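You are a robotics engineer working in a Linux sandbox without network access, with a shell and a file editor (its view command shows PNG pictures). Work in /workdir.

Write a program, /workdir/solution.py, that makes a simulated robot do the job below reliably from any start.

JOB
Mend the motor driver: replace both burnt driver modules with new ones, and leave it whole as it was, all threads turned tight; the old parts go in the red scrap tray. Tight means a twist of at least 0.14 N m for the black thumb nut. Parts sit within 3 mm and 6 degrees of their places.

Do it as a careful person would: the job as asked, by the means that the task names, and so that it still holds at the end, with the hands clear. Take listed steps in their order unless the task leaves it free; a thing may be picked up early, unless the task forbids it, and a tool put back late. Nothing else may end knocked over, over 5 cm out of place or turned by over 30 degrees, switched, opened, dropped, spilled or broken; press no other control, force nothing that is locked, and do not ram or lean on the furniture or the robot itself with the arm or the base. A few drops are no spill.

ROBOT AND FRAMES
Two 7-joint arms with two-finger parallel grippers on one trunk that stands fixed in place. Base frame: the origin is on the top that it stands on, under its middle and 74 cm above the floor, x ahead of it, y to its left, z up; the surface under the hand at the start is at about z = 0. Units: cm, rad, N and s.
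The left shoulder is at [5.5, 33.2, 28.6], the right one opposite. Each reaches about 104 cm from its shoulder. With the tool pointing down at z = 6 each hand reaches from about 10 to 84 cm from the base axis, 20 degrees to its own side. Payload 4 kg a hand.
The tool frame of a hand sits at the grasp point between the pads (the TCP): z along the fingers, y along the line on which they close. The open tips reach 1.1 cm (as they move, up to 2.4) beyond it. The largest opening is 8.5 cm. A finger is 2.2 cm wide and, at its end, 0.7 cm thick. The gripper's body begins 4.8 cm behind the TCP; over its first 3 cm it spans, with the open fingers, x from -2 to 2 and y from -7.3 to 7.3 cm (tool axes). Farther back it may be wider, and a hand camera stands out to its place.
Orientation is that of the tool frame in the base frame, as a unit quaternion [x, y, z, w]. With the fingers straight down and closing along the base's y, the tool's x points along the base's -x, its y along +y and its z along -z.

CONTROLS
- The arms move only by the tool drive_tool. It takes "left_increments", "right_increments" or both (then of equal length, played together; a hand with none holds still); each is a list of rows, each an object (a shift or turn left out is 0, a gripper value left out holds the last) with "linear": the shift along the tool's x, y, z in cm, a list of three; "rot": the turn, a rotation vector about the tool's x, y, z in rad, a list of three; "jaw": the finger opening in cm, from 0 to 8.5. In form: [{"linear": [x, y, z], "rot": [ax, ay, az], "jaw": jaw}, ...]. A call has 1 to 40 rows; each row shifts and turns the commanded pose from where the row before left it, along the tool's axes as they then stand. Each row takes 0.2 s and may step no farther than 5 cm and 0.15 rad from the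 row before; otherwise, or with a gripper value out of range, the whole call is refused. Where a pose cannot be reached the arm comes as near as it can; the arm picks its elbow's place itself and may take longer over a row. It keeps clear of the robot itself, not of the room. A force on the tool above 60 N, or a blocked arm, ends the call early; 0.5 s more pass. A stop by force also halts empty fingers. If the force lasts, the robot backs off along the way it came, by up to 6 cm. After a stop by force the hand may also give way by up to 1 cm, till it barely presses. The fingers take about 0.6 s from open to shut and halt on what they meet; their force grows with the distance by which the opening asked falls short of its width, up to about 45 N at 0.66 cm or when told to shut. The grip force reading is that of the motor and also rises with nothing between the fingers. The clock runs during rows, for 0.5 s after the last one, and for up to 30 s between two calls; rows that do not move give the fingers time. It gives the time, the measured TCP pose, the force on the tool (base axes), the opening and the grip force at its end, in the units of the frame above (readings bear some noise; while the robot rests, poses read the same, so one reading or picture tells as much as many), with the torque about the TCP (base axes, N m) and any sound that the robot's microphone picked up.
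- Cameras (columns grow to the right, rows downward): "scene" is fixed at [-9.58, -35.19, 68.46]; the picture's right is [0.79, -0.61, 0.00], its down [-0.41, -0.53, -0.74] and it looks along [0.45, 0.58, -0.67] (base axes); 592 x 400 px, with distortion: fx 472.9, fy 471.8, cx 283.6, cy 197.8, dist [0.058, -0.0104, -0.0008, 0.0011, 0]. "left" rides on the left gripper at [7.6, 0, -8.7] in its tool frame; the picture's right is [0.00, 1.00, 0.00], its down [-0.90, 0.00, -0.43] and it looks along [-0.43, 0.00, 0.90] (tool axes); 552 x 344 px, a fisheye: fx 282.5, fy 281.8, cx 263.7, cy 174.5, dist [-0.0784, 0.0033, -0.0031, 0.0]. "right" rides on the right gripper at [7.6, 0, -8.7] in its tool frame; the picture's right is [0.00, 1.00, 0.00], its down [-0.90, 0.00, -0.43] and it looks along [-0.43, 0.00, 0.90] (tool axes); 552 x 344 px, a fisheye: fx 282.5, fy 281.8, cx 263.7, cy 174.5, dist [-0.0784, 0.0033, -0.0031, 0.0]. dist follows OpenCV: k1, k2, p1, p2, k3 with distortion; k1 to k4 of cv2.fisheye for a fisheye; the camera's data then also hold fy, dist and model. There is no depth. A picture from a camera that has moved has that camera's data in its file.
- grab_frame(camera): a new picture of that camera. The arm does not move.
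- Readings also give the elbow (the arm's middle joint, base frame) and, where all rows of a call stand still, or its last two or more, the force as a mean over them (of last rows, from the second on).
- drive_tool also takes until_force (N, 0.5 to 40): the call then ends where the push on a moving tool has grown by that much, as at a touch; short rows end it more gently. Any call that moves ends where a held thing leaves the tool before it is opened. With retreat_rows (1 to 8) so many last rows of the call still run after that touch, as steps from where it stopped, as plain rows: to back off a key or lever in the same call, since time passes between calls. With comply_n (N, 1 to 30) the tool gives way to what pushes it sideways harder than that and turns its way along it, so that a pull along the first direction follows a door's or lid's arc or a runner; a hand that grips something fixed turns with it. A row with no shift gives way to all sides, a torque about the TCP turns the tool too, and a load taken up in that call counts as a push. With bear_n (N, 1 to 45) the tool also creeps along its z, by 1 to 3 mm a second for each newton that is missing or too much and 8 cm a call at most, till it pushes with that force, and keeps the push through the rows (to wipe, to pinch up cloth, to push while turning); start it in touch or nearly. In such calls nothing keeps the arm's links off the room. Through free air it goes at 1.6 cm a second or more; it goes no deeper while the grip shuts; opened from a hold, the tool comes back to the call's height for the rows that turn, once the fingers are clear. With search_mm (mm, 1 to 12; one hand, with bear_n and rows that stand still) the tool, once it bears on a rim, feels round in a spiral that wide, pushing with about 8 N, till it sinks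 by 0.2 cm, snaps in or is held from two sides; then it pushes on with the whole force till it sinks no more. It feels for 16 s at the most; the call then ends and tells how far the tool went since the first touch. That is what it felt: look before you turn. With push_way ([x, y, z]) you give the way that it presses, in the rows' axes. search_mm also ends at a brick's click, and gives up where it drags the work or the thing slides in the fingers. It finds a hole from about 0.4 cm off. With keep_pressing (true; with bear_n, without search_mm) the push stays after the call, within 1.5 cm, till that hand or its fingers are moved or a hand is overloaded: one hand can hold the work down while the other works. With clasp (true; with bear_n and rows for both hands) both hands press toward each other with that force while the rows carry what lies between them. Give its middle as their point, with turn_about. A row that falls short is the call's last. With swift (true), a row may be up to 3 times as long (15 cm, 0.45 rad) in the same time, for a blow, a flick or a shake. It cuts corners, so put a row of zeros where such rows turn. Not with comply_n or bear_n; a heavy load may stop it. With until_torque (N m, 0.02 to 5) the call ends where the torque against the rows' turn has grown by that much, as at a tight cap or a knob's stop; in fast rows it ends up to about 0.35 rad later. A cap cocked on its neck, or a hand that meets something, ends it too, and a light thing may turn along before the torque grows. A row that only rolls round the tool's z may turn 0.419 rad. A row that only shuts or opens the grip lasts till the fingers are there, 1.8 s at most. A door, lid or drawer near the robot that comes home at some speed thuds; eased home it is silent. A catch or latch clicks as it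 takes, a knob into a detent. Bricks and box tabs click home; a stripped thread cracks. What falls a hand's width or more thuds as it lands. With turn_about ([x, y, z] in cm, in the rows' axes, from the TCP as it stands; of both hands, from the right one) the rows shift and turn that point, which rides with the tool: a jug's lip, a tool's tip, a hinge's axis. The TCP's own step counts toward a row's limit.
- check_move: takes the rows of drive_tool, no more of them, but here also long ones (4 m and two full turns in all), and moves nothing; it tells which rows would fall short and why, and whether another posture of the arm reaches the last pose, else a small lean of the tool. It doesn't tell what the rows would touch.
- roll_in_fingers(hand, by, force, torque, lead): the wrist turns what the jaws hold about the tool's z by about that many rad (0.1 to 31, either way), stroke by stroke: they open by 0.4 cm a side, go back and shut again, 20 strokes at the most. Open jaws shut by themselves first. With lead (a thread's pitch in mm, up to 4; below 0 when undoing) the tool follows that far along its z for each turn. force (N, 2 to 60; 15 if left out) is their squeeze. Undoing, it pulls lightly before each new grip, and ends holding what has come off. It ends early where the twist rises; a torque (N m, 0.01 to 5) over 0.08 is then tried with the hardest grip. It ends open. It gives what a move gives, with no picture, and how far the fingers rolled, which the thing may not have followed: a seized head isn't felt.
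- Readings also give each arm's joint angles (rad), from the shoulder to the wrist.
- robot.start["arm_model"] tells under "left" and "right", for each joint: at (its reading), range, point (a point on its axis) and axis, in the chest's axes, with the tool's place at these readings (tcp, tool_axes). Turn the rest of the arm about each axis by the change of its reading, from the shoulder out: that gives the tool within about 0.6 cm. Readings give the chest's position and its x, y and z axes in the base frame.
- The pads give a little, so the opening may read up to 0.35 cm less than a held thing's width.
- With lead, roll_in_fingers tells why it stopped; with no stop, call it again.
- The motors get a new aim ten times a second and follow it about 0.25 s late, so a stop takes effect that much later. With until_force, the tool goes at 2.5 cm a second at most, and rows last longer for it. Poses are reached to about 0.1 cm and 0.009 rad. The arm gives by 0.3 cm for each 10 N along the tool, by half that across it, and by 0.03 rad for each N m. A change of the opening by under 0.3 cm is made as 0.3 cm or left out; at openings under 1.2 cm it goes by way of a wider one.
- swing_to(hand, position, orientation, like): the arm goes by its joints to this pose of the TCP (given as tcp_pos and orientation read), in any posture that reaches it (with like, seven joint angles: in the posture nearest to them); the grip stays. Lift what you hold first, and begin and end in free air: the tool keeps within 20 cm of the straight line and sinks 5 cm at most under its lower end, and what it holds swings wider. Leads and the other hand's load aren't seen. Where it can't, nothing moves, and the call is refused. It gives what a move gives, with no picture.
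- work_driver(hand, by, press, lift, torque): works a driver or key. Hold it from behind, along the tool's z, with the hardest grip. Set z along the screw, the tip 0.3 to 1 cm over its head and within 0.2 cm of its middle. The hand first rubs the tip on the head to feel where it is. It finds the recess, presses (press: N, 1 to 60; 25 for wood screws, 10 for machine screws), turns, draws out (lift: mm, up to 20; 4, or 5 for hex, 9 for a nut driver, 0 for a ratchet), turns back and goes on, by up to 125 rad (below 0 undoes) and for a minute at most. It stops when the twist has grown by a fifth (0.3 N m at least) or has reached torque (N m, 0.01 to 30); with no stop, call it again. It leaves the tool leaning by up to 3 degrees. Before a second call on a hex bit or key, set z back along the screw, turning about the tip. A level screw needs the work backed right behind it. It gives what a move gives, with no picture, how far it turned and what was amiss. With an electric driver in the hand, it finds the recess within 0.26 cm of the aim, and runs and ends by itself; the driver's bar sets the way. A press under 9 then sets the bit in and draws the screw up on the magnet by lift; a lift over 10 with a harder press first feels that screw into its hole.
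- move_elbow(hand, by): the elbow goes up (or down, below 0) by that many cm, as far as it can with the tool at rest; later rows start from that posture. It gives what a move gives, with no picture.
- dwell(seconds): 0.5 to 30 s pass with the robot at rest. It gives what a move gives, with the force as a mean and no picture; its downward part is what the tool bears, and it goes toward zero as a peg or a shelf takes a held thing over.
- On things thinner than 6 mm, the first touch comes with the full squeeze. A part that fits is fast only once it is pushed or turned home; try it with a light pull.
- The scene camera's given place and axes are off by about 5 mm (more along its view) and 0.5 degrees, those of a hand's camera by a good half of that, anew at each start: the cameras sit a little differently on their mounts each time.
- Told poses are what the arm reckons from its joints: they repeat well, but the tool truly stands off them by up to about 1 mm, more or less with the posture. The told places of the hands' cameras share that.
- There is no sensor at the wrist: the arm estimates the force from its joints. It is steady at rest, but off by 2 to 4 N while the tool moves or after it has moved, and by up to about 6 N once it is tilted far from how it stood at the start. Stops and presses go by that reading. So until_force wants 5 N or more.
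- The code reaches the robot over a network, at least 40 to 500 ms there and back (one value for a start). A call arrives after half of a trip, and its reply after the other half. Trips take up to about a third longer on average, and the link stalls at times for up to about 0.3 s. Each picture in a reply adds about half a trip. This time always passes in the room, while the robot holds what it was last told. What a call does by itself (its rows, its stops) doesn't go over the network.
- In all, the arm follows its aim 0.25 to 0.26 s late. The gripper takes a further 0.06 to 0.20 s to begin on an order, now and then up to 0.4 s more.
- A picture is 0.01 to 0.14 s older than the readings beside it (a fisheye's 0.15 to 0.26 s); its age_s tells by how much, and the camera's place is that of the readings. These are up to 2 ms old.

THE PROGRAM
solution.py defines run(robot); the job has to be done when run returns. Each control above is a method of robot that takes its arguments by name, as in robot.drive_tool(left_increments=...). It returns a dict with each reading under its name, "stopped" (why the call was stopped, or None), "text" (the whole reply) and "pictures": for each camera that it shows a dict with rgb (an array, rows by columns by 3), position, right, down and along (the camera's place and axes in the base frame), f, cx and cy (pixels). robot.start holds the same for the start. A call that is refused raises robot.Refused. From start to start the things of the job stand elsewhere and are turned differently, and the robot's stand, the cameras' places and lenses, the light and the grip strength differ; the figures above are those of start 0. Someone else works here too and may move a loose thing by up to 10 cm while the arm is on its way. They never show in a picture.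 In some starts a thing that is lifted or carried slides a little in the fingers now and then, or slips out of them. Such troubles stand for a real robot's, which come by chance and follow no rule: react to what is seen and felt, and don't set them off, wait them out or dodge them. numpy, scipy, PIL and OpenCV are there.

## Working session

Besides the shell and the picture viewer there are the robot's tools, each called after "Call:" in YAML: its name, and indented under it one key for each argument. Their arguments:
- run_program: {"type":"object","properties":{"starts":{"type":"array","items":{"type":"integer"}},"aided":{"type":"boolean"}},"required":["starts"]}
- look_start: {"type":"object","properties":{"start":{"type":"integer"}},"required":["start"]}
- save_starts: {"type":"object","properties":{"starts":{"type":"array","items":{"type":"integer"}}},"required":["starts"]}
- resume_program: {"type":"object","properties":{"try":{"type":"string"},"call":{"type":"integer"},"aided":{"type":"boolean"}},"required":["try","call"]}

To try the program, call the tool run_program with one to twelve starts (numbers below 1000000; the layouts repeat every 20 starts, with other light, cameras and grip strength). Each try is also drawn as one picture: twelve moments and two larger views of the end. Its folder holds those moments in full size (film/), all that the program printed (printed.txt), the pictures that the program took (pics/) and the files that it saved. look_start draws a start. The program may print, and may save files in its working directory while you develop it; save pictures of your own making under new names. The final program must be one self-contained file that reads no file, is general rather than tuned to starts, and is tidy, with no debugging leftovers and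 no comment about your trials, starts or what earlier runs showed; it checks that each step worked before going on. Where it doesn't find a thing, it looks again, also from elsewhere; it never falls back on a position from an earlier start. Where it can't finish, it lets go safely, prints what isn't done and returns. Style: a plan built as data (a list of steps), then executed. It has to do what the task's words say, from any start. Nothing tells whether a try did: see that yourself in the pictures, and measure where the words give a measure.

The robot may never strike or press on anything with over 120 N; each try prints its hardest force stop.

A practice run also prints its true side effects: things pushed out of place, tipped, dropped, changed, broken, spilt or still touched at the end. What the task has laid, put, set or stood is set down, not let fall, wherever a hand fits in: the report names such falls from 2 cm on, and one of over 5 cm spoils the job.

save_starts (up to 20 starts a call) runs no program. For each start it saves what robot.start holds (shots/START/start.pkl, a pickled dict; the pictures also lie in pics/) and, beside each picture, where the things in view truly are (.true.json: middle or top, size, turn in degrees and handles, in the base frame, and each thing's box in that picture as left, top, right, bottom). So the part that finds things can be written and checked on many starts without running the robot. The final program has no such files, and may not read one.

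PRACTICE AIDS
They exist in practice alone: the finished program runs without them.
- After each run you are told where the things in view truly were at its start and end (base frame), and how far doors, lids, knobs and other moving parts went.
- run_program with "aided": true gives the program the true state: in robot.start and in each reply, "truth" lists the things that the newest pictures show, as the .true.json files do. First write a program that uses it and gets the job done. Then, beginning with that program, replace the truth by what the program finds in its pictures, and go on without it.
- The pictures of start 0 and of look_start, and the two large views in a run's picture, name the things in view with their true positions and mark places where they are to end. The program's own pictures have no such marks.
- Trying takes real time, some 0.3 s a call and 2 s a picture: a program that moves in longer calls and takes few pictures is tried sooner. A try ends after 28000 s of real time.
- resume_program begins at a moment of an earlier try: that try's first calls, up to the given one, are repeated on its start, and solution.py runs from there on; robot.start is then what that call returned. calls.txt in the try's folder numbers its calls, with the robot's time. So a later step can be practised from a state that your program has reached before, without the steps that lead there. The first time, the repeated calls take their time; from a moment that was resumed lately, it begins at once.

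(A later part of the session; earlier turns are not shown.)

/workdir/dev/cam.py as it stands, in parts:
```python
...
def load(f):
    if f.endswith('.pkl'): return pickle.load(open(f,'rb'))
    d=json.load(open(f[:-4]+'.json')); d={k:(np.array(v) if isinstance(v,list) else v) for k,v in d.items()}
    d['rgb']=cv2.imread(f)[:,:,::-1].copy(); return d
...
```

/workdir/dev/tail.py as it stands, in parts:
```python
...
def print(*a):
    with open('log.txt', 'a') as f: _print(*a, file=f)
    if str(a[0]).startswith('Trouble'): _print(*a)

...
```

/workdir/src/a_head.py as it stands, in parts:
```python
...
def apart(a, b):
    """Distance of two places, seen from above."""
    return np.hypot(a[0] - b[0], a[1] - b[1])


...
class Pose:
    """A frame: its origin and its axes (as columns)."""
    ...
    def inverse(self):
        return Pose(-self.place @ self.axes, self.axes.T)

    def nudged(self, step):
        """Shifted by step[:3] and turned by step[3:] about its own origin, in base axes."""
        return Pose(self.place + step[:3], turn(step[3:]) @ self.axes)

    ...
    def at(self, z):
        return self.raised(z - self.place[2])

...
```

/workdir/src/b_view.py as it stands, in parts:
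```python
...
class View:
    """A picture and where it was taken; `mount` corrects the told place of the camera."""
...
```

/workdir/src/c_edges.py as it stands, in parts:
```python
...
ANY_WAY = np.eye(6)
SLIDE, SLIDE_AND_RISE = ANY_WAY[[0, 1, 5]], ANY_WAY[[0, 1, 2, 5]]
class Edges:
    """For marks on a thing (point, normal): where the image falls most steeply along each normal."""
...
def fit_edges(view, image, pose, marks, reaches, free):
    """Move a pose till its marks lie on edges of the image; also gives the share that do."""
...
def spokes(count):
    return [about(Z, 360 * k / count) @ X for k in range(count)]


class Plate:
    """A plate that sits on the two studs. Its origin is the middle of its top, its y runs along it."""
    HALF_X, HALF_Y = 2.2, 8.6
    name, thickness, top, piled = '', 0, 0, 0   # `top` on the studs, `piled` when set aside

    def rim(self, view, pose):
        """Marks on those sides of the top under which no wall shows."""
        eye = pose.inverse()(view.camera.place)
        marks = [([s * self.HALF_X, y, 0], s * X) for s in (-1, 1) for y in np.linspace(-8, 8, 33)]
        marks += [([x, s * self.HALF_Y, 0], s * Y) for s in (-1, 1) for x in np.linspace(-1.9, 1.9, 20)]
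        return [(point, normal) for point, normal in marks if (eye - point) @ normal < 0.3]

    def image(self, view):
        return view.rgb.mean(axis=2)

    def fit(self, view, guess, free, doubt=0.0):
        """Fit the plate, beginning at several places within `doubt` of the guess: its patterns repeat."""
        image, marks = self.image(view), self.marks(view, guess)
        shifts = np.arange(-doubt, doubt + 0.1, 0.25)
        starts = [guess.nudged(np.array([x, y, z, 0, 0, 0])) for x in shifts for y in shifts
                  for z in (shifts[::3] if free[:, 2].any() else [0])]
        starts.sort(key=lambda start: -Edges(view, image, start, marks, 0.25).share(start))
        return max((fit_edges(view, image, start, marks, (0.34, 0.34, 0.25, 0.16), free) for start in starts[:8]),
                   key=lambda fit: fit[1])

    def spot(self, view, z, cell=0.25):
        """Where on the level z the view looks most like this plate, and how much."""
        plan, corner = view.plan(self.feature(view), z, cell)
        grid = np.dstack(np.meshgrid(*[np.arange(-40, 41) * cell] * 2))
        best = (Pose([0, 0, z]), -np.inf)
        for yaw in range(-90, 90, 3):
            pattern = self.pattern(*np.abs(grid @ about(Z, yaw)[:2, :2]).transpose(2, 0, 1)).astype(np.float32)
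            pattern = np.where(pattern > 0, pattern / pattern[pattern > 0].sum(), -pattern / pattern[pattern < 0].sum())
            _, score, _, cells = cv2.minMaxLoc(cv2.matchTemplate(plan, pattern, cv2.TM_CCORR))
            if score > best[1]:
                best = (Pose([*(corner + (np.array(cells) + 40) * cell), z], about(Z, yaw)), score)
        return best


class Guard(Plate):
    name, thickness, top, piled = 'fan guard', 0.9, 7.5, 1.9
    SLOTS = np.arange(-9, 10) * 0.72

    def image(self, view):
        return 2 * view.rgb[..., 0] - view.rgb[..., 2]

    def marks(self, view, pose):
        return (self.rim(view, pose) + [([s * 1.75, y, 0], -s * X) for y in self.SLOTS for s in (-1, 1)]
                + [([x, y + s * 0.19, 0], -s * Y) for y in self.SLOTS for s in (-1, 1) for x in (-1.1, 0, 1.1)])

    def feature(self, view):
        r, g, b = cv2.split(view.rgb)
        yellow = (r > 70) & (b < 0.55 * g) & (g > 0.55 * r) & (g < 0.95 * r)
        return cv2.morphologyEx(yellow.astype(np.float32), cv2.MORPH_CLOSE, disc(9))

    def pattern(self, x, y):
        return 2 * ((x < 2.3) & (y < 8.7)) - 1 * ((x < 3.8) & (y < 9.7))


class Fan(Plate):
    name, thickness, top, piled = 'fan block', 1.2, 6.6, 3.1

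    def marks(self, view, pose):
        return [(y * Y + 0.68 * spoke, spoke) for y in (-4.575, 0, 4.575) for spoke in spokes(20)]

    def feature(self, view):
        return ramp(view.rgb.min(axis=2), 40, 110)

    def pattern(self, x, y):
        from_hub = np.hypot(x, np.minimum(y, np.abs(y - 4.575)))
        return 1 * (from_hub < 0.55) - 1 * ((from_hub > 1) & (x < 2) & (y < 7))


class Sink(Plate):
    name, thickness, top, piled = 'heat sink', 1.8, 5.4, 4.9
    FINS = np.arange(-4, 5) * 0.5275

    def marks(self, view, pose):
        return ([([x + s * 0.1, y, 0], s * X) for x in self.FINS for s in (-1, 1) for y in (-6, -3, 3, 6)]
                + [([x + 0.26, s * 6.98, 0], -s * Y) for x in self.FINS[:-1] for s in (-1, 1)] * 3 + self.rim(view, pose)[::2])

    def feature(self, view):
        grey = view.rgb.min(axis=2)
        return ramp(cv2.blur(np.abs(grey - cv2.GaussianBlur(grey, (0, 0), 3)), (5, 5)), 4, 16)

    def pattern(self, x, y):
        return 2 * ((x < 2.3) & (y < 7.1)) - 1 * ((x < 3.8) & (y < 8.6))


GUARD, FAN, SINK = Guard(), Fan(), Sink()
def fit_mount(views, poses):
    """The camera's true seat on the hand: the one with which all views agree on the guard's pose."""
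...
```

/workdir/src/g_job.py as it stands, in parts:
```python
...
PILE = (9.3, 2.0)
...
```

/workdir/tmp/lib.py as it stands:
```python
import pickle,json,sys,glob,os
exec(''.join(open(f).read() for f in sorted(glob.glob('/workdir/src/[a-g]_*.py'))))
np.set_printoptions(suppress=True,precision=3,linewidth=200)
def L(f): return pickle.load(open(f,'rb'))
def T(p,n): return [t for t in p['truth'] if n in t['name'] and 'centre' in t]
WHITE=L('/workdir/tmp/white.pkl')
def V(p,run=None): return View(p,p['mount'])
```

View /workdir/tmp/v.png

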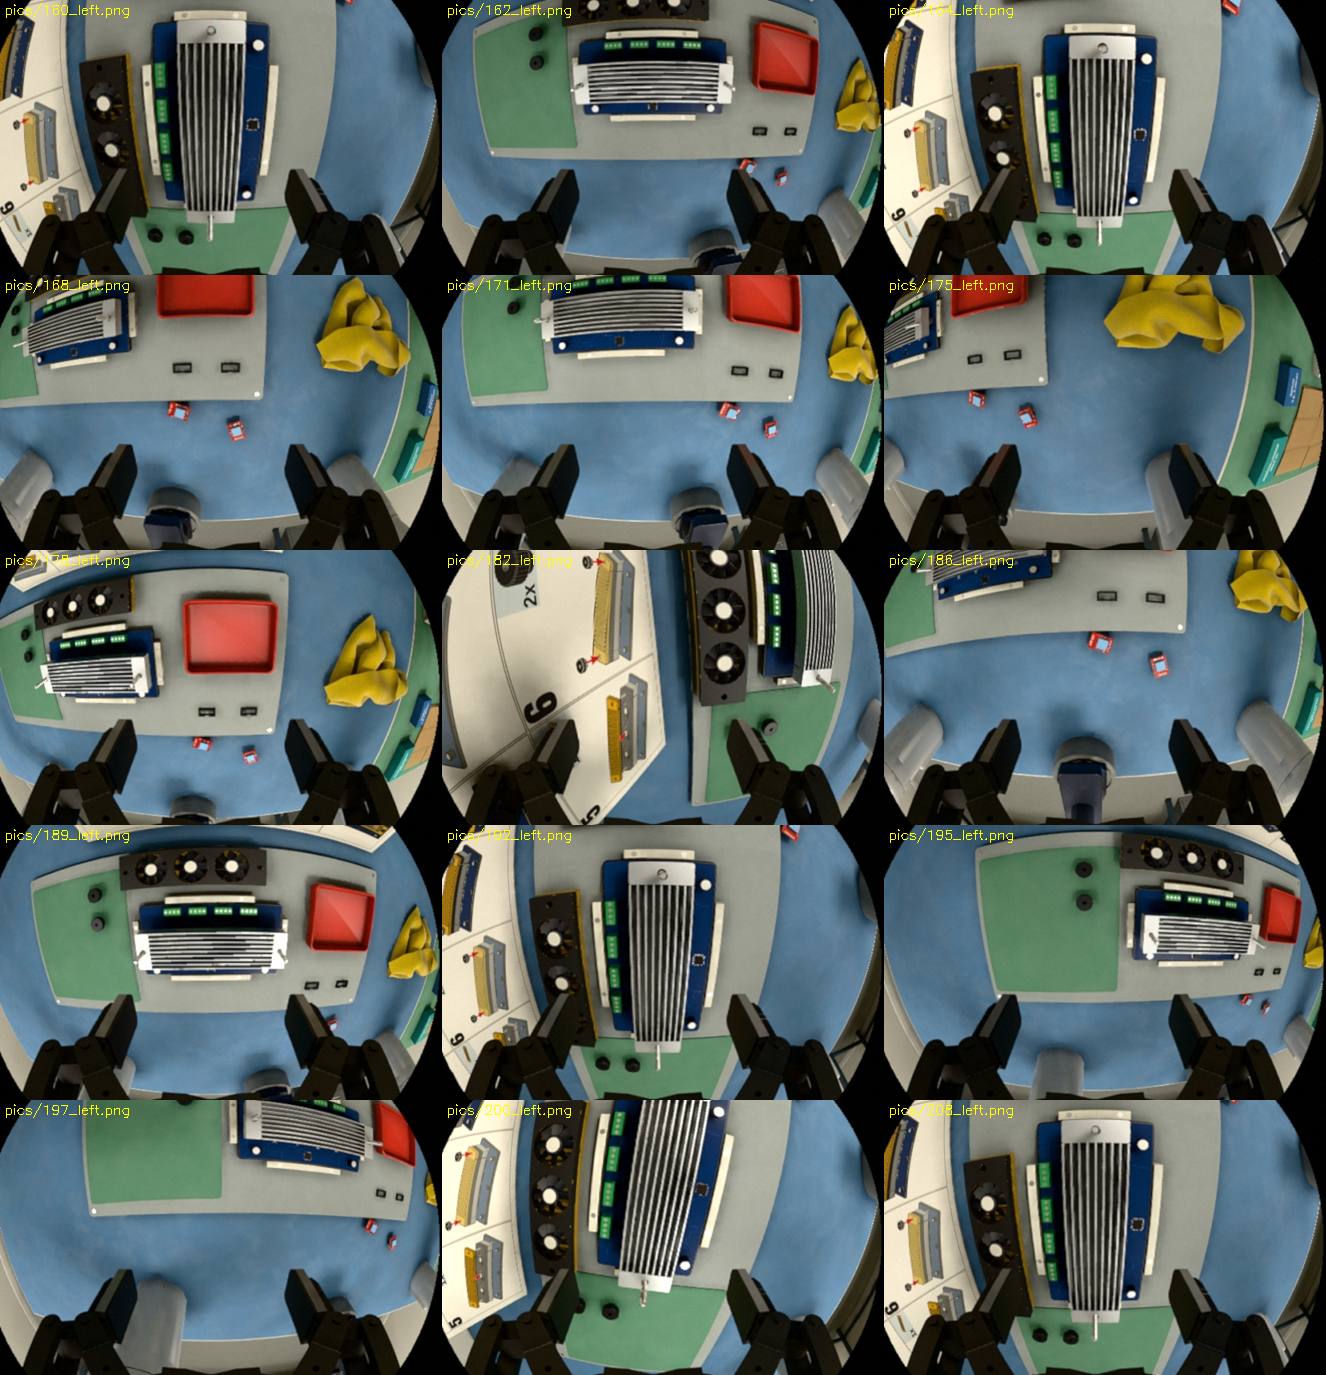

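```bash
cd /workdir && cat >> tmp/lib.py <<'EOF'
from PIL import Image
def P(run,n,cam='left'):
    b=f'/workdir/runs/{run}/pics/{int(n):03d}_{cam}'
    p=json.load(open(b+'.json')); p['rgb']=np.array(Image.open(b+'.png').convert('RGB')); return p
def nums(run): return sorted(int(os.path.basename(f).split('_')[0]) for f in glob.glob(f'/workdir/runs/{run}/pics/*_left.png'))[1:]
def calib(run,first=0,verbose=False):
    views=[View(P(run,n)) for n in nums(run)[first:first+4]]; poses=[]
    for v in views:
        g,s=GUARD.spot(v,GUARD.top); p,sh=GUARD.fit(v,g,SLIDE_AND_RISE,0.75); poses.append(p)
        if verbose: print(g.place,g.yaw,s,'->',p.place,p.yaw,sh)
    return fit_mount(views,poses)
EOF
cat > tmp/t50.py <<'EOF'
exec(open('tmp/lib.py').read())
m,g,s=calib('032_start44',0,True); print(m,g.place,g.yaw,s)
for n in (160,164,192,200,208):
    v=View(P('032_start44',n),m)
    for free in (SLIDE_AND_RISE,ANY_WAY):
        p,sh=SINK.fit(v,g.at(SINK.top),free,0.75); print(n,p.place,p.yaw,p.tilt,sh)
for f in (0,4):
    m,g,s=calib('032_start51',f,True); print(m,g.place,g.yaw,s)
EOF
python3 tmp/t50.py
```

```text
[33.37 12.46  7.5 ] 0.0 0.8910191059112549 -> [33.328 12.432  7.615] -0.06305203565810216 0.9224806201550387
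[33.89 12.16  7.5 ] 0.0 0.9164637327194214 -> [33.785 12.054  7.631] -0.13234892778546967 0.8933333333333333
[33.3  11.59  7.5 ] 0.0 0.883242666721344 -> [33.391 11.635  7.608] -0.109125029937326 0.9224806201550387
[33.89 11.86  7.5 ] 0.0 0.90642911195755 -> [33.801 12.066  7.655] -0.08376225039013273 0.9414634146341463
[ 0.006  0.256  0.3   -0.003  0.001 -0.001] [33.367 12.031  7.5  ] -0.041121567634711774 0.8977777777777778
160 [33.82  11.926  5.398] -0.11346448530070079 0.0 0.8034682080924855
160 [33.299 11.234  5.763] -0.25436749788688207 2.8033278003903908 0.8092485549132948
164 [33.291 11.932  5.378] -0.08230085988950873 0.0 0.976878612716763
164 [33.292 11.925  5.443] -0.06700507133232367 0.67460313010558 0.9653179190751445
192 [33.284 11.92   5.389] -0.0940065610008674 0.0 0.9710982658959537
192 [33.286 11.914  5.451] -0.09581709570181701 0.5770096756280142 0.9710982658959537
200 [33.314 11.815  5.527] -0.13447430273679242 0.0 0.9923664122137404
200 [33.312 11.79   5.503] -0.18051293117142367 0.5215883611065503 0.9923664122137404
208 [33.28  11.943  5.347] -0.10305042530632308 0.0 0.976878612716763
208 [33.279 11.948  5.397] -0.09890374431609221 0.4667558330132301 0.976878612716763
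[33.32 12.13  7.5 ] 0.0 0.8716942071914673 -> [33.428 12.726  7.378] 0.22446746756038688 0.8178294573643411
[33.9  12.09  7.5 ] 0.0 0.8664791584014893 -> [33.578 12.197  7.386] 0.3222239302392183 0.8977777777777778
[33.82 11.97  7.5 ] 0.0 0.8677803874015808 -> [33.743 12.032  7.349] 0.22261136942111767 0.9263565891472868
[33.65 11.77  7.5 ] 0.0 0.9148867726325989 -> [33.521 12.128  7.407] 0.15395350123761395 0.9414634146341463
[ 0.191  0.419 -0.046  0.004 -0.011  0.012] [33.443 12.316  7.5  ] -0.6738151394368826 0.26666666666666666
[33.39 12.16  7.5 ] 0.0 0.8603354692459106 -> [33.427 12.015  7.416] 0.21150429540745402 0.9263565891472868
[33.73 12.14  7.5 ] 0.0 0.8896245360374451 -> [33.57  12.198  7.392] 0.32844113403027925 0.8933333333333333
[33.69 12.03  7.5 ] 0.0 0.8637832403182983 -> [33.731 12.032  7.405] 0.22661594575372104 0.9302325581395349
[33.56 11.8   7.5 ] 0.0 0.8987489342689514 -> [33.501 12.12   7.361] 0.3217519354942074 0.9365853658536586
[ 0.249  0.122 -0.123  0.004 -0.005  0.002] [33.58  12.025  7.5  ] 0.10499852544347107 0.8888888888888888
```

```bash
cd /workdir && for d in runs/0[12]*; do if [ -f $d/log.txt ] && ! grep -q DROP $d/log.txt; then t=$(grep -h "^Trouble\|^FAILED" $d/log.txt | cut -c1-110 | tr '\n' '|'); [ -n "$t" ] && echo "$(basename $d): $t"; fi; done | cut -c1-420; ls runs | cut -c1-3 | uniq -c | tr '\n' ' '
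```

```text
025_start0: FAILED Traceback (most recent call last):|
025_start17: FAILED Traceback (most recent call last):|
025_start3: FAILED Traceback (most recent call last):|
025_start9: FAILED Traceback (most recent call last):|
026_start0: Trouble with "fit the second new module": the new module was not found|Trouble with "fit the second new module": the grip missed|Trouble with "fit the second new module": the grip missed|Trouble with "fit the second new module": the grip missed|FAILED 12 fit the second new module|
026_start11: Trouble with "fit the second new module": the new module is no longer where it was|Trouble with "fit the second new module": the new module is no longer where it was|Trouble with "screw on the left nut": the nut is no longer where it was|Trouble with "screw on the left nut": the nut is no longer where it was|Trouble with "screw on the right nut": the nut is no longer where it was|Trouble with "screw on t
026_start12: Trouble with "take off the left nut": the nut was not found|Trouble with "take off the left nut": the nut was not found|Trouble with "take off the left nut": the nut was not found|Trouble with "take off the left nut": the nut was not found|FAILED 4 take off the left nut|
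026_start16: Trouble with "fit the second new module": the new module is no longer where it was|Trouble with "fit the second new module": the grip missed|Trouble with "fit the second new module": the grip missed|Trouble with "fit the second new module": the grip missed|FAILED 12 fit the second new module|
026_start17: Trouble with "screw on the left nut": the nut is no longer where it was|Trouble with "screw on the left nut": the nut is no longer where it was|Trouble with "screw on the left nut": the nut is no longer where it was|Trouble with "screw on the left nut": the nut was not found|FAILED 16 screw on the left nut|
026_start2: Trouble with "take off the left nut": the nut was not found|Trouble with "take off the left nut": the nut was not found|Trouble with "take off the left nut": the nut was not found|Trouble with "take off the left nut": the left hand was stopped on its way to [ 11. -31.  12.]|FAILED 4 take off the left nut|
026_start3: Trouble with "screw on the left nut": the nut is no longer where it was|Trouble with "screw on the right nut": the nut is no longer where it was|Trouble with "screw on the right nut": the nut is no longer where it was|Trouble with "screw on the right nut": the nut is no longer where it was|Trouble with "screw on the right nut": the nut is no longer where it was|FAILED 17 screw on the right nut|
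026_start9: Trouble with "fit the second new module": the left hand was stopped on its way to [ 18. -28.  12.]|Trouble with "fit the second new module": the left hand was stopped on its way to [ 18. -28.  12.]|Trouble with "fit the second new module": the left hand was stopped on its way to [ 18. -28.  12.]|Trouble with "fit the second new module": the left hand was stopped on its way to [ 18. -28.  12.]|FAILED 12 fi
027_start0: Trouble with "fit the first new module": the fingers met something|Trouble with "fit the first new module": the new module is no longer where it was|Trouble with "fit the second new module": the new module was not found|Trouble with "fit the second new module": the new module was not found|Trouble with "fit the second new module": the new module was not found|Trouble with "fit the second new module": the 
027_start16: Trouble with "fit the second new module": the new module is no longer where it was|
029_start0: Trouble with "screw on the left nut": the nut is no longer where it was|
029_start4: Trouble with "take off the right nut": it slipped out of the fingers|Trouble with "take off the right nut": the nut could not be stood upright|Trouble with "take off the right nut": it slipped out of the fingers|Trouble with "take off the right nut": the nut could not be stood upright|FAILED 3 take off the right nut|
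029_start7: Trouble with "put on the fan guard": it slipped out of the fingers|Trouble with "screw on the left nut": the grip missed|
029_start8: Trouble with "take off the fan block": it slipped out of the fingers|Trouble with "fit the first new module": the new module is no longer where it was|
      1 002       1 003       1 004       2 005       1 006       1 007       1 008       2 009       1 010       4 011       3 013       6 014       1 015       1 016       1 017       1 018       1 019       1 020       1 021       1 022       1 023       1 024       4 025       8 026       8 027       1 028      12 029       8 030       8 031      12 032 
```

```bash
cd /workdir && for d in runs/030* runs/031*; do echo "$(basename $d): $(grep -h "^Trouble\|^FAILED\|^DROP\|ALL DONE" $d/log.txt | cut -c1-100 | tr '\n' '|')"; done | cut -c1-1100
```

```text
030_start1: DROP take off the right nut [30.8, 7.14, 13.04] None|Trouble with "take off the right nut": it slipped out of the fingers|DROP take off the left nut [30.8, 20.36, 13.05] None|Trouble with "take off the left nut": it slipped out of the fingers|Trouble with "take off the left nut": the grip missed|ALL DONE|
030_start12: Trouble with "measure the driver": the views of the fan guard do not agree|DROP take off the left nut [35.43, 24.18, 13.0] None|Trouble with "take off the left nut": it slipped out of the fingers|ALL DONE|
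030_start15: DROP take off the right nut [28.52, 4.12, 12.97] None|Trouble with "take off the right nut": it slipped out of the fingers|Trouble with "take off the right nut": the nut was not found|Trouble with "take off the right nut": the nut was not found|Trouble with "take off the right nut": the nut was not found|FAILED 3 take off the right nut|
030_start17: DROP take off the right nut [35.32, 14.94, 13.05] None|Trouble with "take off the right nut": it slipped out of the fingers|Trouble with "take off the left nut": the fingers met something|Trouble with "take off the left nut": the fingers met something|Trouble with "take off the left nut": the fingers met something|Trouble with "take off the left nut": the fingers met something|FAILED 4 take off the left nut|
030_start2: DROP take off the right nut [33.31, -0.69, 13.01] None|Trouble with "take off the right nut": it slipped out of the fingers|Trouble with "take off the right nut": the nut is no longer where it was|Trouble with "take off the right nut": the left hand was stopped on its way to [24.  0.  9.]|Trouble with "take off the right nut": the nut was not found|FAILED 3 take off the right nut|
030_start3: DROP take off the right nut [28.49, 9.74, 13.08] None|Trouble with "take off the right nut": it slipped out of the fingers|DROP take off the left nut [31.31, 31.62, 13.02] None|Trouble with "take off the left nut": it slipped out of the fingers|Trouble with "take off the left nut": the grip missed|Trouble with "take off the left nut": the grip missed|Trouble with "take off the left nut": the grip missed|FAILED 4 take off the left nut|
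030_start4: DROP take off the right nut [33.68, 4.12, 12.99] None|Trouble with "take off the right nut": it slipped out of the fingers|DROP take off the left nut [34.93, 23.84, 12.98] None|Trouble with "take off the left nut": it slipped out of the fingers|Trouble with "take off the left nut": the nut was not found|Trouble with "take off the left nut": the nut was not found|Trouble with "take off the left nut": the nut was not found|FAILED 4 take off the left nut|
030_start9: DROP take off the right nut [28.44, -5.88, 13.0] None|Trouble with "take off the right nut": it slipped out of the fingers|Trouble with "take off the right nut": it slipped out of the fingers|Trouble with "take off the left nut": the grip missed|Trouble with "take off the left nut": the grip missed|Trouble with "take off the left nut": the grip missed|Trouble with "take off the left nut": the grip missed|FAILED 4 take off the left nut|
031_start11: DROP take off the fan guard [33.48, 11.87, 12.34] None|Trouble with "take off the fan guard": it slipped out of the fingers|DROP scrap the second burnt module [36.45, -4.57, 11.93] None|Trouble with "scrap the second burnt module": it slipped out of the fingers|DROP put on the heat sink [42.83, 14.04, 7.49] None|Trouble with "put on the heat sink": it slipped out of the fingers|DROP put on the fan block [33.43, 11.86, 12.44] None|Trouble with "put on the fan block": it slipped out of the fingers|DROP screw on the left nut [36.39, 26.92, 10.7] None|Trouble with "screw on the left nut": it slipped out of the fingers|ALL DONE|
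031_start21: DROP take off the fan block [32.22, 7.69, 12.41] None|Trouble with "take off the fan block": it slipped out of the fingers|Trouble with "take off the fan block": the fingers met something|Trouble with "take off the fan block": the fan block was not found|Trouble with "take off the fan block": the fan block was not found|FAILED 6 take off the fan block|
031_start22: DROP take off the fan guard [39.01, 8.36, 12.37] None|Trouble with "take off the fan guard": it slipped out of the fingers|DROP fit the first new module [29.4, -6.59, 10.64] None|Trouble with "fit the first new module": it slipped out of the fingers|DROP scrap the second burnt module [33.46, 2.09, 6.01] None|DROP put on the heat sink [39.08, 8.35, 12.42] None|Trouble with "put on the heat sink": it slipped out of the fingers|Trouble with "put on the heat sink": the heat sink was not found|Trouble with "put on the heat sink": the heat sink was not found|Trouble with "put on the heat sink": the heat sink was not found|FAILED 13 put on the heat sink|
031_start23: Trouble with "measure the driver": the views of the fan guard do not agree|DROP take off the heat sink [28.47, 17.15, 12.37] None|Trouble with "take off the heat sink": it slipped out of the fingers|DROP scrap the second burnt module [28.54, 11.15, 13.19] None|Trouble with "scrap the second burnt module": it slipped out of the fingers|Trouble with "scrap the second burnt module": the fingers met something|Trouble with "scrap the second burnt module": the fingers met something|Trouble with "scrap the second burnt module": the fingers met something|FAILED 11 scrap the second burnt module|
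031_start25: DROP take off the fan guard [37.83, 18.99, 7.2] None|Trouble with "take off the fan guard": it slipped out of the fingers|DROP scrap the first burnt module [28.46, 18.93, 6.06] None|Trouble with "scrap the first burnt module": it slipped out of the fingers|Trouble with "scrap the first burnt module": the grip missed|Trouble with "scrap the first burnt module": the grip missed|Trouble with "scrap the first burnt module": the grip missed|FAILED 9 scrap the first burnt module|
031_start26: DROP scrap the first burnt module [33.45, 14.94, 13.26] None|Trouble with "scrap the first burnt module": it slipped out of the fingers|Trouble with "scrap the first burnt module": the fingers met something|Trouble with "scrap the first burnt module": the fingers met something|Trouble with "scrap the first burnt module": the burnt module is no longer where it was|FAILED 9 scrap the first burnt module|
031_start27: DROP take off the heat sink [37.13, 12.69, 12.38] None|Trouble with "take off the heat sink": it slipped out of the fingers|Trouble with "take off the heat sink": the fingers met something|DROP scrap the second burnt module [33.41, 2.92, 13.21] None|Trouble with "scrap the second burnt module": it slipped out of the fingers|Trouble with "scrap the second burnt module": the burnt module is no longer where it was|Trouble with "scrap the second burnt module": the burnt module is no longer where it was|Trouble with "scrap the second burnt module": the burnt module is no longer where it was|FAILED 11 scrap the second burnt module|
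031_start4: DROP scrap the first burnt module [33.55, 14.69, 11.09] None|Trouble with "scrap the first burnt module": it slipped out of the fingers|Trouble with "scrap the first burnt module": the grip missed|Trouble with "scrap the first burnt module": the fingers met something|Trouble with "scrap the first burnt module": the grip missed|FAILED 9 scrap the first burnt module|
```

```bash
cd /workdir && python3 - <<'EOF'
s=open('src/c_edges.py').read()
old=s[s.index('    def fit(self, view, guess, free, doubt=0.0):'):s.index('    def spot(self, view, z, cell=0.25):')]
new='''    def fit(self, view, guess, free, doubt=0.0):
        """Fit the plate from several places within `doubt` of the guess, then try the next repeats of its pattern."""
        def best_of(starts):
            return max((fit_edges(view, image, start, marks, (0.34, 0.34, 0.25, 0.16), free) for start in starts),
                       key=lambda fit: fit[1])

        image, marks = self.image(view), self.marks(view, guess)
        shifts = np.arange(-doubt, doubt + 0.1, 0.25)
        starts = [guess.nudged(np.array([x, y, z, 0, 0, 0])) for x in shifts for y in shifts
                  for z in (shifts[::3] if free[:, 2].any() else [0])]
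        pose, share = best_of(sorted(starts, key=lambda start: -Edges(view, image, start, marks, 0.25).share(start))[:8])
        while True:
            hopped, better = best_of(pose @ Pose(count * self.repeat) for count in (-2, -1, 1, 2))
            if better <= share:
                return pose, share
            pose, share = hopped, better

'''
s=s.replace(old,new)
s=s.replace("""    name, thickness, top, piled = '', 0, 0, 0   # `top` on the studs, `piled` when set aside
""","""    name, thickness, top, piled = '', 0, 0, 0   # `top` on the studs, `piled` when set aside
    repeat = 0 * X                              # the step by which its pattern repeats
""")
s=s.replace("""    SLOTS = np.arange(-9, 10) * 0.72
""","""    repeat = 0.72 * Y
    SLOTS = np.arange(-9, 10) * repeat[1]
""")
s=s.replace("""    name, thickness, top, piled = 'fan block', 1.2, 6.6, 3.1
""","""    name, thickness, top, piled = 'fan block', 1.2, 6.6, 3.1
    repeat = 4.575 * Y
""")
s=s.replace("""        return [(y * Y + 0.68 * spoke, spoke) for y in (-4.575, 0, 4.575) for spoke in spokes(20)]""","""        return [(count * self.repeat + 0.68 * spoke, spoke) for count in (-1, 0, 1) for spoke in spokes(20)]""")
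s=s.replace("np.abs(y - 4.575)","np.abs(y - self.repeat[1])")
s=s.replace("""    FINS = np.arange(-4, 5) * 0.5275
""","""    repeat = 0.5275 * X
    FINS = np.arange(-4, 5) * repeat[0]
""")
open('src/c_edges.py','w').write(s)
EOF
time python3 tmp/t50.py
```

```text
[33.37 12.46  7.5 ] 0.0 0.8910191059112549 -> [33.328 12.432  7.615] -0.06305203565810216 0.9224806201550387
[33.89 12.16  7.5 ] 0.0 0.9164637327194214 -> [33.785 12.054  7.631] -0.13234892778546967 0.8933333333333333
[33.3  11.59  7.5 ] 0.0 0.883242666721344 -> [33.391 11.635  7.608] -0.109125029937326 0.9224806201550387
[33.89 11.86  7.5 ] 0.0 0.90642911195755 -> [33.801 12.066  7.655] -0.08376225039013273 0.9414634146341463
[ 0.006  0.256  0.3   -0.003  0.001 -0.001] [33.367 12.031  7.5  ] -0.041121567634711774 0.8977777777777778
160 [33.294 11.92   5.41 ] -0.11441535119318683 0.0 0.976878612716763
160 [33.299 11.234  5.763] -0.25436749788688207 2.8033278003903908 0.8092485549132948
164 [33.291 11.932  5.378] -0.08230085988950873 0.0 0.976878612716763
164 [33.292 11.925  5.443] -0.06700507133232367 0.67460313010558 0.9653179190751445
192 [33.284 11.92   5.389] -0.0940065610008674 0.0 0.9710982658959537
192 [33.286 11.914  5.451] -0.09581709570181701 0.5770096756280142 0.9710982658959537
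200 [33.314 11.815  5.527] -0.13447430273679242 0.0 0.9923664122137404
200 [33.312 11.79   5.503] -0.18051293117142367 0.5215883611065503 0.9923664122137404
208 [33.28  11.943  5.347] -0.10305042530632308 0.0 0.976878612716763
208 [33.279 11.948  5.397] -0.09890374431609221 0.4667558330132301 0.976878612716763
[33.32 12.13  7.5 ] 0.0 0.8716942071914673 -> [33.432 12.021  7.421] 0.23535014715038727 0.8992248062015504
[33.9  12.09  7.5 ] 0.0 0.8664791584014893 -> [33.578 12.197  7.386] 0.3222239302392183 0.8977777777777778
[33.82 11.97  7.5 ] 0.0 0.8677803874015808 -> [33.743 12.032  7.349] 0.22261136942111767 0.9263565891472868
[33.65 11.77  7.5 ] 0.0 0.9148867726325989 -> [33.521 12.128  7.407] 0.15395350123761395 0.9414634146341463
[ 0.209  0.092 -0.128  0.002 -0.003  0.003] [33.588 12.017  7.5  ] 0.03666618999381236 0.8977777777777778
[33.39 12.16  7.5 ] 0.0 0.8603354692459106 -> [33.427 12.015  7.416] 0.21150429540745402 0.9263565891472868
[33.73 12.14  7.5 ] 0.0 0.8896245360374451 -> [33.57  12.198  7.392] 0.32844113403027925 0.8933333333333333
[33.69 12.03  7.5 ] 0.0 0.8637832403182983 -> [33.731 12.032  7.405] 0.22661594575372104 0.9302325581395349
[33.56 11.8   7.5 ] 0.0 0.8987489342689514 -> [33.501 12.12   7.361] 0.3217519354942074 0.9365853658536586
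[ 0.249  0.122 -0.123  0.004 -0.005  0.002] [33.58  12.025  7.5  ] 0.10499852544347107 0.8888888888888888
real	0m12.893s
user	0m12.769s
sys	0m0.118s
```

```bash
cd /workdir && sed -n '/== 13/,$p' runs/031_start22/log.txt | grep -v "swing\|drive" | cut -c1-150 | head -70; ls runs/031_start22/p3[6-9]*.pkl; python3 -c "
import pickle
p=pickle.load(open('runs/031_start22/p377.pkl','rb')); print([t for t in p['truth'] if 'sink' in t['name']], p['site'])"
```

```text
== 13 put on the heat sink (after call 359)
   362 picture left
heat sink [42.787  9.164  4.86 ] 0.05558082667510432 0.0 0.9826589595375722
DROP put on the heat sink [39.08, 8.35, 12.42] None
Trouble with "put on the heat sink": it slipped out of the fingers
   377 picture left
heat sink [42.01   8.384  5.667] -0.8486668132824592 0.0 0.49710982658959535
heat sink [63.551 34.439  2.57 ] -33.769245094093264 0.0 0.21804511278195488
heat sink [66.048 37.711  0.499] -31.36006330455637 10.289969639516617 0.16129032258064516
   380 picture left
   382 picture left
heat sink [38.629  8.409  8.922] -0.8344457008100282 0.0 0.4913294797687861
heat sink [ 5.825 15.125  5.943] 3.2268316177294087 0.0 0.256
heat sink [ 5.296 15.394  5.609] -0.27877631446331036 1.266338312408927 0.296
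   385 picture left
   388 picture left
heat sink [39.35   8.659  7.532] -11.764306755436728 0.0 0.3583815028901734
heat sink [39.746  7.005  7.455] -1.0200704146456903 0.0 0.5096774193548387
heat sink [39.124  7.024  7.161] 0.5398684305982218 20.625420252547382 0.5483870967741935
   391 picture left
   395 picture left
   399 picture left
heat sink [39.159  4.345  4.796] -1.0222829528952773 0.0 0.6011560693641619
heat sink [ 3.183 11.388  4.701] 2.2145984241880443 0.0 0.29770992366412213
heat sink [ 3.9   11.583  4.505] -5.063703526561498 10.144556535661506 0.3287671232876712
   402 picture left
   405 picture left
heat sink [49.423 14.701  8.902] 0.6845296041408307 0.0 0.32947976878612717
heat sink [38.878  9.622  4.22 ] -0.7393233771318044 0.0 0.7433628318584071
heat sink [39.021  9.482  4.458] -0.950666222908756 1.3151049931823076 0.7387387387387387
   409 picture left
   414 picture left
heat sink [35.72  28.416  2.173] 17.397398114514953 0.0 0.1676300578034682
heat sink [75.499 62.691 -0.435] -2.050544794685691 0.0 0.1640625
heat sink [69.448 51.739  2.631] 37.568994614784586 21.571049759744213 0.18464528668610303
   417 picture left
   419 picture left
heat sink [39.967  8.435  8.754] -0.9442735825174309 0.0 0.4508670520231214
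heat sink [ 5.932 15.243  5.95 ] -0.8928095526983592 0.0 0.2807017543859649
heat sink [ 2.848 15.656  4.026] -7.0066151519845885 10.087711855776895 0.29545454545454547
   422 picture left
   424 picture left
Trouble with "put on the heat sink": the heat sink was not found
   432 picture left
heat sink [42.829  9.624  4.35 ] -0.9092553488097976 0.0 0.5086705202312138
heat sink [66.593 38.803  0.566] -32.97425150015076 0.0 0.2540983606557377
heat sink [66.222 37.309  2.399] -28.155421984416304 53.159508461380284 0.22727272727272727
   435 picture left
   437 picture left
heat sink [38.795  8.416  7.945] -0.9701716397110116 0.0 0.4508670520231214
heat sink [ 4.768 15.68   5.632] 1.3050430811941622 0.0 0.24793388429752067
heat sink [ 3.398 14.681  4.198] -3.227673577025233 12.12770474859641 0.3233082706766917
   440 picture left
   443 picture left
heat sink [38.582  8.635  5.584] -10.174419910578171 0.0 0.4277456647398844
heat sink [39.267  6.556  6.999] -0.953476230085079 0.0 0.4967741935483871
heat sink [39.27   6.977  7.221] -0.3620461124177142 6.675076758066999 0.5308641975308642
   446 picture left
   450 picture left
   454 picture left
heat sink [39.18   4.569  4.733] -0.9373724745518273 0.0 0.5895953757225434
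heat sink [ 3.985 11.3    4.982] -3.3765695097852753 0.0 0.264
heat sink [ 4.346 11.483  4.57 ] -7.80219074027987 9.687137760516345 0.3287671232876712
   457 picture left
   460 picture left
heat sink [49.107 16.734  6.551] 0.33454887028634145 0.0 0.3179190751445087
heat sink [38.858  9.629  4.179] -0.7651899560393384 0.0 0.7363636363636363
heat sink [38.963  9.528  4.351] -0.9178321787707322 0.8055761757438872 0.7279344858962694
   464 picture left
   467 picture left
runs/031_start22/p362.pkl
runs/031_start22/p377.pkl
runs/031_start22/p380.pkl
runs/031_start22/p382.pkl
runs/031_start22/p385.pkl
runs/031_start22/p388.pkl
runs/031_start22/p391.pkl
runs/031_start22/p395.pkl
runs/031_start22/p399.pkl
[{'name': 'heat sink', 'centre': [39.3, 8.3, 3.9], 'size': [17.2, 4.4, 1.8], 'yaw': -91.0, 'tilt': 4, 'foot_top_z': [2.9, 5.0]}] (array([33.43616181,  7.16283713,  0.        ]), array([[ 0.99997088,  0.00763164,  0.        ],
       [-0.00763164,  0.99997088,  0.        ],
       [ 0.        ,  0.        ,  1.        ]]))
```

```bash
cd /workdir && cat > tmp/t51.py <<'EOF'
exec(open('tmp/lib.py').read())
# list the pictures in which a plate lies neither on the studs nor on the pile
seen=set()
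for d in sorted(glob.glob('runs/029*')+glob.glob('runs/031*')):
    for f in sorted(glob.glob(d+'/p*.pkl')):
        p=L(f)
        if 'site' not in p or p['width']<8: continue
        for pl in (GUARD,FAN,SINK):
            if pl.name not in p['step']: continue
            for t in T(p,pl.name):
                rel=Pose(*p['site']).inverse()(t['centre'])
                if (apart(rel,[0,0])>0.6 and apart(rel,PILE)>1) or t.get('tilt',0)>2 or (apart(rel,[0,0])<0.6 and rel[2]>pl.top):
                    print(f,pl.name,rel,t['yaw'],t.get('tilt'),t['foot_top_z'],p['tcp'])
EOF
python3 tmp/t51.py | cut -c1-170
```

```text
runs/029_start7/p347.pkl fan guard [7.317 1.354 2.   ] -90.0 15 [1.0, 3.0] [42.94 14.   11.56]
runs/031_start21/p123.pkl fan block [8.423 0.8   2.5  ] -93.0 180 [1.9, 3.1] [28.43  6.79 11.58]
runs/031_start21/p125.pkl fan block [8.423 0.8   2.5  ] -93.0 180 [1.9, 3.1] [25.47  6.88 20.05]
runs/031_start21/p128.pkl fan block [8.423 0.8   2.5  ] -93.0 180 [1.9, 3.1] [33.85  7.18 11.57]
runs/031_start21/p131.pkl fan block [8.423 0.8   2.5  ] -93.0 180 [1.9, 3.1] [ 20.39 -12.11  19.97]
runs/031_start21/p134.pkl fan block [8.423 0.8   2.5  ] -93.0 180 [1.9, 3.1] [33.84  6.68 11.58]
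runs/031_start21/p137.pkl fan block [8.423 0.8   2.5  ] -93.0 180 [1.9, 3.1] [20.43  2.88 20.01]
runs/031_start21/p141.pkl fan block [8.423 0.8   2.5  ] -93.0 180 [1.9, 3.1] [ 31.89 -17.23  11.61]
runs/031_start21/p144.pkl fan block [8.423 0.8   2.5  ] -93.0 180 [1.9, 3.1] [ 18.44 -25.1   19.94]
runs/031_start21/p148.pkl fan block [8.423 0.8   2.5  ] -93.0 180 [1.9, 3.1] [33.56  6.76 11.59]
runs/031_start21/p151.pkl fan block [8.423 0.8   2.5  ] -93.0 180 [1.9, 3.1] [30.47 -9.11 19.99]
runs/031_start21/p153.pkl fan block [8.423 0.8   2.5  ] -93.0 180 [1.9, 3.1] [42.66 -5.07 11.59]
runs/031_start21/p156.pkl fan block [8.423 0.8   2.5  ] -93.0 180 [1.9, 3.1] [14.42 -7.05 20.02]
runs/031_start21/p159.pkl fan block [8.423 0.8   2.5  ] -93.0 180 [1.9, 3.1] [28.4   4.42 11.58]
runs/031_start21/p170.pkl fan block [7.922 1.2   2.5  ] -90.0 180 [1.9, 3.1] [33.6   6.65 11.62]
runs/031_start21/p172.pkl fan block [7.922 1.2   2.5  ] -90.0 180 [1.9, 3.1] [25.51  6.89 19.97]
runs/031_start21/p174.pkl fan block [7.922 1.2   2.5  ] -90.0 180 [1.9, 3.1] [33.7   7.27 11.57]
runs/031_start21/p177.pkl fan block [7.922 1.2   2.5  ] -90.0 180 [1.9, 3.1] [ 20.42 -12.14  20.  ]
runs/031_start21/p181.pkl fan block [7.922 1.2   2.5  ] -90.0 180 [1.9, 3.1] [33.6  10.97 11.62]
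runs/031_start21/p184.pkl fan block [7.922 1.2   2.5  ] -90.0 180 [1.9, 3.1] [20.44  2.96 19.99]
runs/031_start21/p188.pkl fan block [7.922 1.2   2.5  ] -90.0 180 [1.9, 3.1] [ 31.88 -17.25  11.61]
runs/031_start21/p191.pkl fan block [7.922 1.2   2.5  ] -90.0 180 [1.9, 3.1] [ 18.44 -25.06  19.97]
runs/031_start21/p194.pkl fan block [7.922 1.2   2.5  ] -90.0 180 [1.9, 3.1] [30.52 -8.99 20.01]
runs/031_start21/p196.pkl fan block [7.922 1.2   2.5  ] -90.0 180 [1.9, 3.1] [42.35 -5.42 11.58]
runs/031_start21/p199.pkl fan block [7.922 1.2   2.5  ] -90.0 180 [1.9, 3.1] [14.47 -7.05 20.02]
runs/031_start21/p202.pkl fan block [7.922 1.2   2.5  ] -90.0 180 [1.9, 3.1] [26.46 -1.73 12.  ]
runs/031_start21/p204.pkl fan block [7.922 1.2   2.5  ] -90.0 180 [1.9, 3.1] [30.43  6.88 20.02]
runs/031_start21/p207.pkl fan block [7.922 1.2   2.5  ] -90.0 180 [1.9, 3.1] [42.65  8.92 11.62]
runs/031_start21/p211.pkl fan block [7.922 1.2   2.5  ] -90.0 180 [1.9, 3.1] [28.43 20.93 19.93]
runs/031_start21/p215.pkl fan block [7.922 1.2   2.5  ] -90.0 180 [1.9, 3.1] [33.91  7.21 11.58]
runs/031_start21/p219.pkl fan block [7.922 1.2   2.5  ] -90.0 180 [1.9, 3.1] [18.45 18.9  19.93]
runs/031_start21/p224.pkl fan block [7.922 1.2   2.5  ] -90.0 180 [1.9, 3.1] [35.46 -4.02 11.56]
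runs/031_start21/p231.pkl fan block [7.922 1.2   2.5  ] -90.0 180 [1.9, 3.1] [33.61  6.62 11.6 ]
runs/031_start21/p233.pkl fan block [7.922 1.2   2.5  ] -90.0 180 [1.9, 3.1] [25.43  6.94 20.  ]
runs/031_start21/p236.pkl fan block [7.922 1.2   2.5  ] -90.0 180 [1.9, 3.1] [33.87  7.04 11.54]
runs/031_start21/p239.pkl fan block [7.922 1.2   2.5  ] -90.0 180 [1.9, 3.1] [ 20.48 -12.11  20.03]
runs/031_start21/p243.pkl fan block [7.922 1.2   2.5  ] -90.0 180 [1.9, 3.1] [33.71 10.93 11.6 ]
runs/031_start21/p246.pkl fan block [7.922 1.2   2.5  ] -90.0 180 [1.9, 3.1] [20.49  2.93 20.03]
runs/031_start21/p249.pkl fan block [7.922 1.2   2.5  ] -90.0 180 [1.9, 3.1] [33.66 -8.51 11.97]
runs/031_start21/p252.pkl fan block [7.922 1.2   2.5  ] -90.0 180 [1.9, 3.1] [ 18.4  -25.07  20.02]
runs/031_start21/p256.pkl fan block [7.922 1.2   2.5  ] -90.0 180 [1.9, 3.1] [33.63  6.54 11.59]
runs/031_start21/p259.pkl fan block [7.922 1.2   2.5  ] -90.0 180 [1.9, 3.1] [30.46 -9.09 20.  ]
runs/031_start21/p261.pkl fan block [7.922 1.2   2.5  ] -90.0 180 [1.9, 3.1] [42.68 -5.08 11.55]
runs/031_start21/p264.pkl fan block [7.922 1.2   2.5  ] -90.0 180 [1.9, 3.1] [14.44 -7.05 19.99]
runs/031_start21/p267.pkl fan block [7.922 1.2   2.5  ] -90.0 180 [1.9, 3.1] [27.58  4.54 11.62]
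runs/031_start21/p269.pkl fan block [7.922 1.2   2.5  ] -90.0 180 [1.9, 3.1] [30.48  6.92 20.02]
runs/031_start21/p272.pkl fan block [7.922 1.2   2.5  ] -90.0 180 [1.9, 3.1] [42.15  9.25 11.99]
runs/031_start21/p276.pkl fan block [7.922 1.2   2.5  ] -90.0 180 [1.9, 3.1] [28.45 20.87 19.98]
runs/031_start21/p279.pkl fan block [7.922 1.2   2.5  ] -90.0 180 [1.9, 3.1] [33.76  7.07 11.58]
runs/031_start21/p283.pkl fan block [7.922 1.2   2.5  ] -90.0 180 [1.9, 3.1] [18.47 18.88 19.98]
runs/031_start21/p288.pkl fan block [7.922 1.2   2.5  ] -90.0 180 [1.9, 3.1] [35.47 -4.04 11.58]
runs/031_start22/p105.pkl fan guard [6.244 1.141 2.4  ] -90.0 27 [1.0, 3.8] [33.38  7.13 11.57]
runs/031_start22/p377.pkl heat sink [5.855 1.182 3.9  ] -91.0 4 [2.9, 5.0] [42.85  9.15 11.61]
runs/031_start22/p380.pkl heat sink [5.855 1.182 3.9  ] -91.0 4 [2.9, 5.0] [30.43  7.21 19.99]
runs/031_start22/p382.pkl heat sink [5.855 1.182 3.9  ] -91.0 4 [2.9, 5.0] [39.    8.95 11.97]
runs/031_start22/p385.pkl heat sink [5.855 1.182 3.9  ] -91.0 4 [2.9, 5.0] [ 25.32 -11.82  20.  ]
runs/031_start22/p388.pkl heat sink [5.855 1.182 3.9  ] -91.0 4 [2.9, 5.0] [39.17  9.75 11.96]
runs/031_start22/p391.pkl heat sink [5.855 1.182 3.9  ] -91.0 4 [2.9, 5.0] [25.42  3.18 19.93]
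runs/031_start22/p395.pkl heat sink [5.855 1.182 3.9  ] -91.0 4 [2.9, 5.0] [ 23.24 -24.77  19.97]
runs/031_start22/p399.pkl heat sink [5.855 1.182 3.9  ] -91.0 4 [2.9, 5.0] [38.55  4.06 11.53]
runs/031_start22/p402.pkl heat sink [5.855 1.182 3.9  ] -91.0 4 [2.9, 5.0] [35.28 -8.93 20.03]
runs/031_start22/p405.pkl heat sink [5.855 1.182 3.9  ] -91.0 4 [2.9, 5.0] [48.87 15.44 11.97]
runs/031_start22/p409.pkl heat sink [5.855 1.182 3.9  ] -91.0 4 [2.9, 5.0] [19.33 -6.78 19.99]
runs/031_start22/p414.pkl heat sink [5.855 1.182 3.9  ] -91.0 4 [2.9, 5.0] [36.19 27.08 11.59]
runs/031_start22/p417.pkl heat sink [5.855 1.182 3.9  ] -91.0 4 [2.9, 5.0] [35.48  7.14 19.97]
runs/031_start22/p419.pkl heat sink [5.855 1.182 3.9  ] -91.0 4 [2.9, 5.0] [39.79  9.08 11.98]
runs/031_start22/p422.pkl heat sink [5.855 1.182 3.9  ] -91.0 4 [2.9, 5.0] [33.52 21.17 19.98]
runs/031_start22/p424.pkl heat sink [5.855 1.182 3.9  ] -91.0 4 [2.9, 5.0] [23.51 19.24 19.97]
runs/031_start22/p432.pkl heat sink [5.855 1.182 3.9  ] -91.0 4 [2.9, 5.0] [42.86  9.18 11.55]
runs/031_start22/p435.pkl heat sink [5.855 1.182 3.9  ] -91.0 4 [2.9, 5.0] [30.43  7.18 19.95]
runs/031_start22/p437.pkl heat sink [5.855 1.182 3.9  ] -91.0 4 [2.9, 5.0] [38.96  8.94 11.96]
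runs/031_start22/p440.pkl heat sink [5.855 1.182 3.9  ] -91.0 4 [2.9, 5.0] [ 25.29 -11.79  19.95]
runs/031_start22/p443.pkl heat sink [5.855 1.182 3.9  ] -91.0 4 [2.9, 5.0] [39.06  9.25 11.98]
runs/031_start22/p446.pkl heat sink [5.855 1.182 3.9  ] -91.0 4 [2.9, 5.0] [25.43  3.19 19.97]
runs/031_start22/p450.pkl heat sink [5.855 1.182 3.9  ] -91.0 4 [2.9, 5.0] [ 23.22 -24.75  19.95]
runs/031_start22/p454.pkl heat sink [5.855 1.182 3.9  ] -91.0 4 [2.9, 5.0] [38.48  4.29 11.53]
runs/031_start22/p457.pkl heat sink [5.855 1.182 3.9  ] -91.0 4 [2.9, 5.0] [35.32 -8.91 19.99]
runs/031_start22/p460.pkl heat sink [5.855 1.182 3.9  ] -91.0 4 [2.9, 5.0] [48.91 15.66 12.01]
runs/031_start22/p464.pkl heat sink [5.855 1.182 3.9  ] -91.0 4 [2.9, 5.0] [19.33 -6.73 20.01]
runs/031_start22/p467.pkl heat sink [5.855 1.182 3.9  ] -91.0 4 [2.9, 5.0] [35.43  7.25 19.94]
runs/031_start22/p469.pkl heat sink [5.855 1.182 3.9  ] -91.0 4 [2.9, 5.0] [39.78  9.   12.  ]
runs/031_start22/p472.pkl heat sink [5.855 1.182 3.9  ] -91.0 4 [2.9, 5.0] [33.55 21.14 19.99]
runs/031_start22/p474.pkl heat sink [5.855 1.182 3.9  ] -91.0 4 [2.9, 5.0] [23.58 19.26 20.  ]
runs/031_start22/p482.pkl heat sink [5.855 1.182 3.9  ] -91.0 4 [2.9, 5.0] [42.85  9.22 11.57]
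runs/031_start22/p485.pkl heat sink [5.855 1.182 3.9  ] -91.0 4 [2.9, 5.0] [30.44  7.13 19.96]
runs/031_start22/p487.pkl heat sink [5.855 1.182 3.9  ] -91.0 4 [2.9, 5.0] [38.96  8.94 11.98]
runs/031_start22/p490.pkl heat sink [5.855 1.182 3.9  ] -91.0 4 [2.9, 5.0] [ 25.3  -11.79  20.  ]
runs/031_start22/p493.pkl heat sink [5.855 1.182 3.9  ] -91.0 4 [2.9, 5.0] [39.19  9.5  11.98]
runs/031_start22/p496.pkl heat sink [5.855 1.182 3.9  ] -91.0 4 [2.9, 5.0] [25.45  3.26 19.98]
runs/031_start22/p500.pkl heat sink [5.855 1.182 3.9  ] -91.0 4 [2.9, 5.0] [ 23.21 -24.77  19.88]
runs/031_start22/p504.pkl heat sink [5.855 1.182 3.9  ] -91.0 4 [2.9, 5.0] [38.52  4.17 11.63]
runs/031_start22/p507.pkl heat sink [5.855 1.182 3.9  ] -91.0 4 [2.9, 5.0] [35.27 -8.9  20.  ]
runs/031_start22/p510.pkl heat sink [5.855 1.182 3.9  ] -91.0 4 [2.9, 5.0] [48.85 15.51 11.98]
runs/031_start22/p514.pkl heat sink [5.855 1.182 3.9  ] -91.0 4 [2.9, 5.0] [19.38 -6.78 19.99]
runs/031_start22/p517.pkl heat sink [5.855 1.182 3.9  ] -91.0 4 [2.9, 5.0] [35.39  7.16 19.95]
runs/031_start22/p519.pkl heat sink [5.855 1.182 3.9  ] -91.0 4 [2.9, 5.0] [39.66  8.93 11.96]
runs/031_start22/p522.pkl heat sink [5.855 1.182 3.9  ] -91.0 4 [2.9, 5.0] [33.58 21.17 20.  ]
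runs/031_start22/p524.pkl heat sink [5.855 1.182 3.9  ] -91.0 4 [2.9, 5.0] [23.54 19.26 20.01]
runs/031_start27/p140.pkl heat sink [3.754 0.779 3.8  ] -90.0 0 [2.9, 4.7] [33.34 11.89 11.57]
runs/031_start27/p150.pkl heat sink [3.754 0.779 3.8  ] -90.0 0 [2.9, 4.7] [37.16 12.6  11.61]
```

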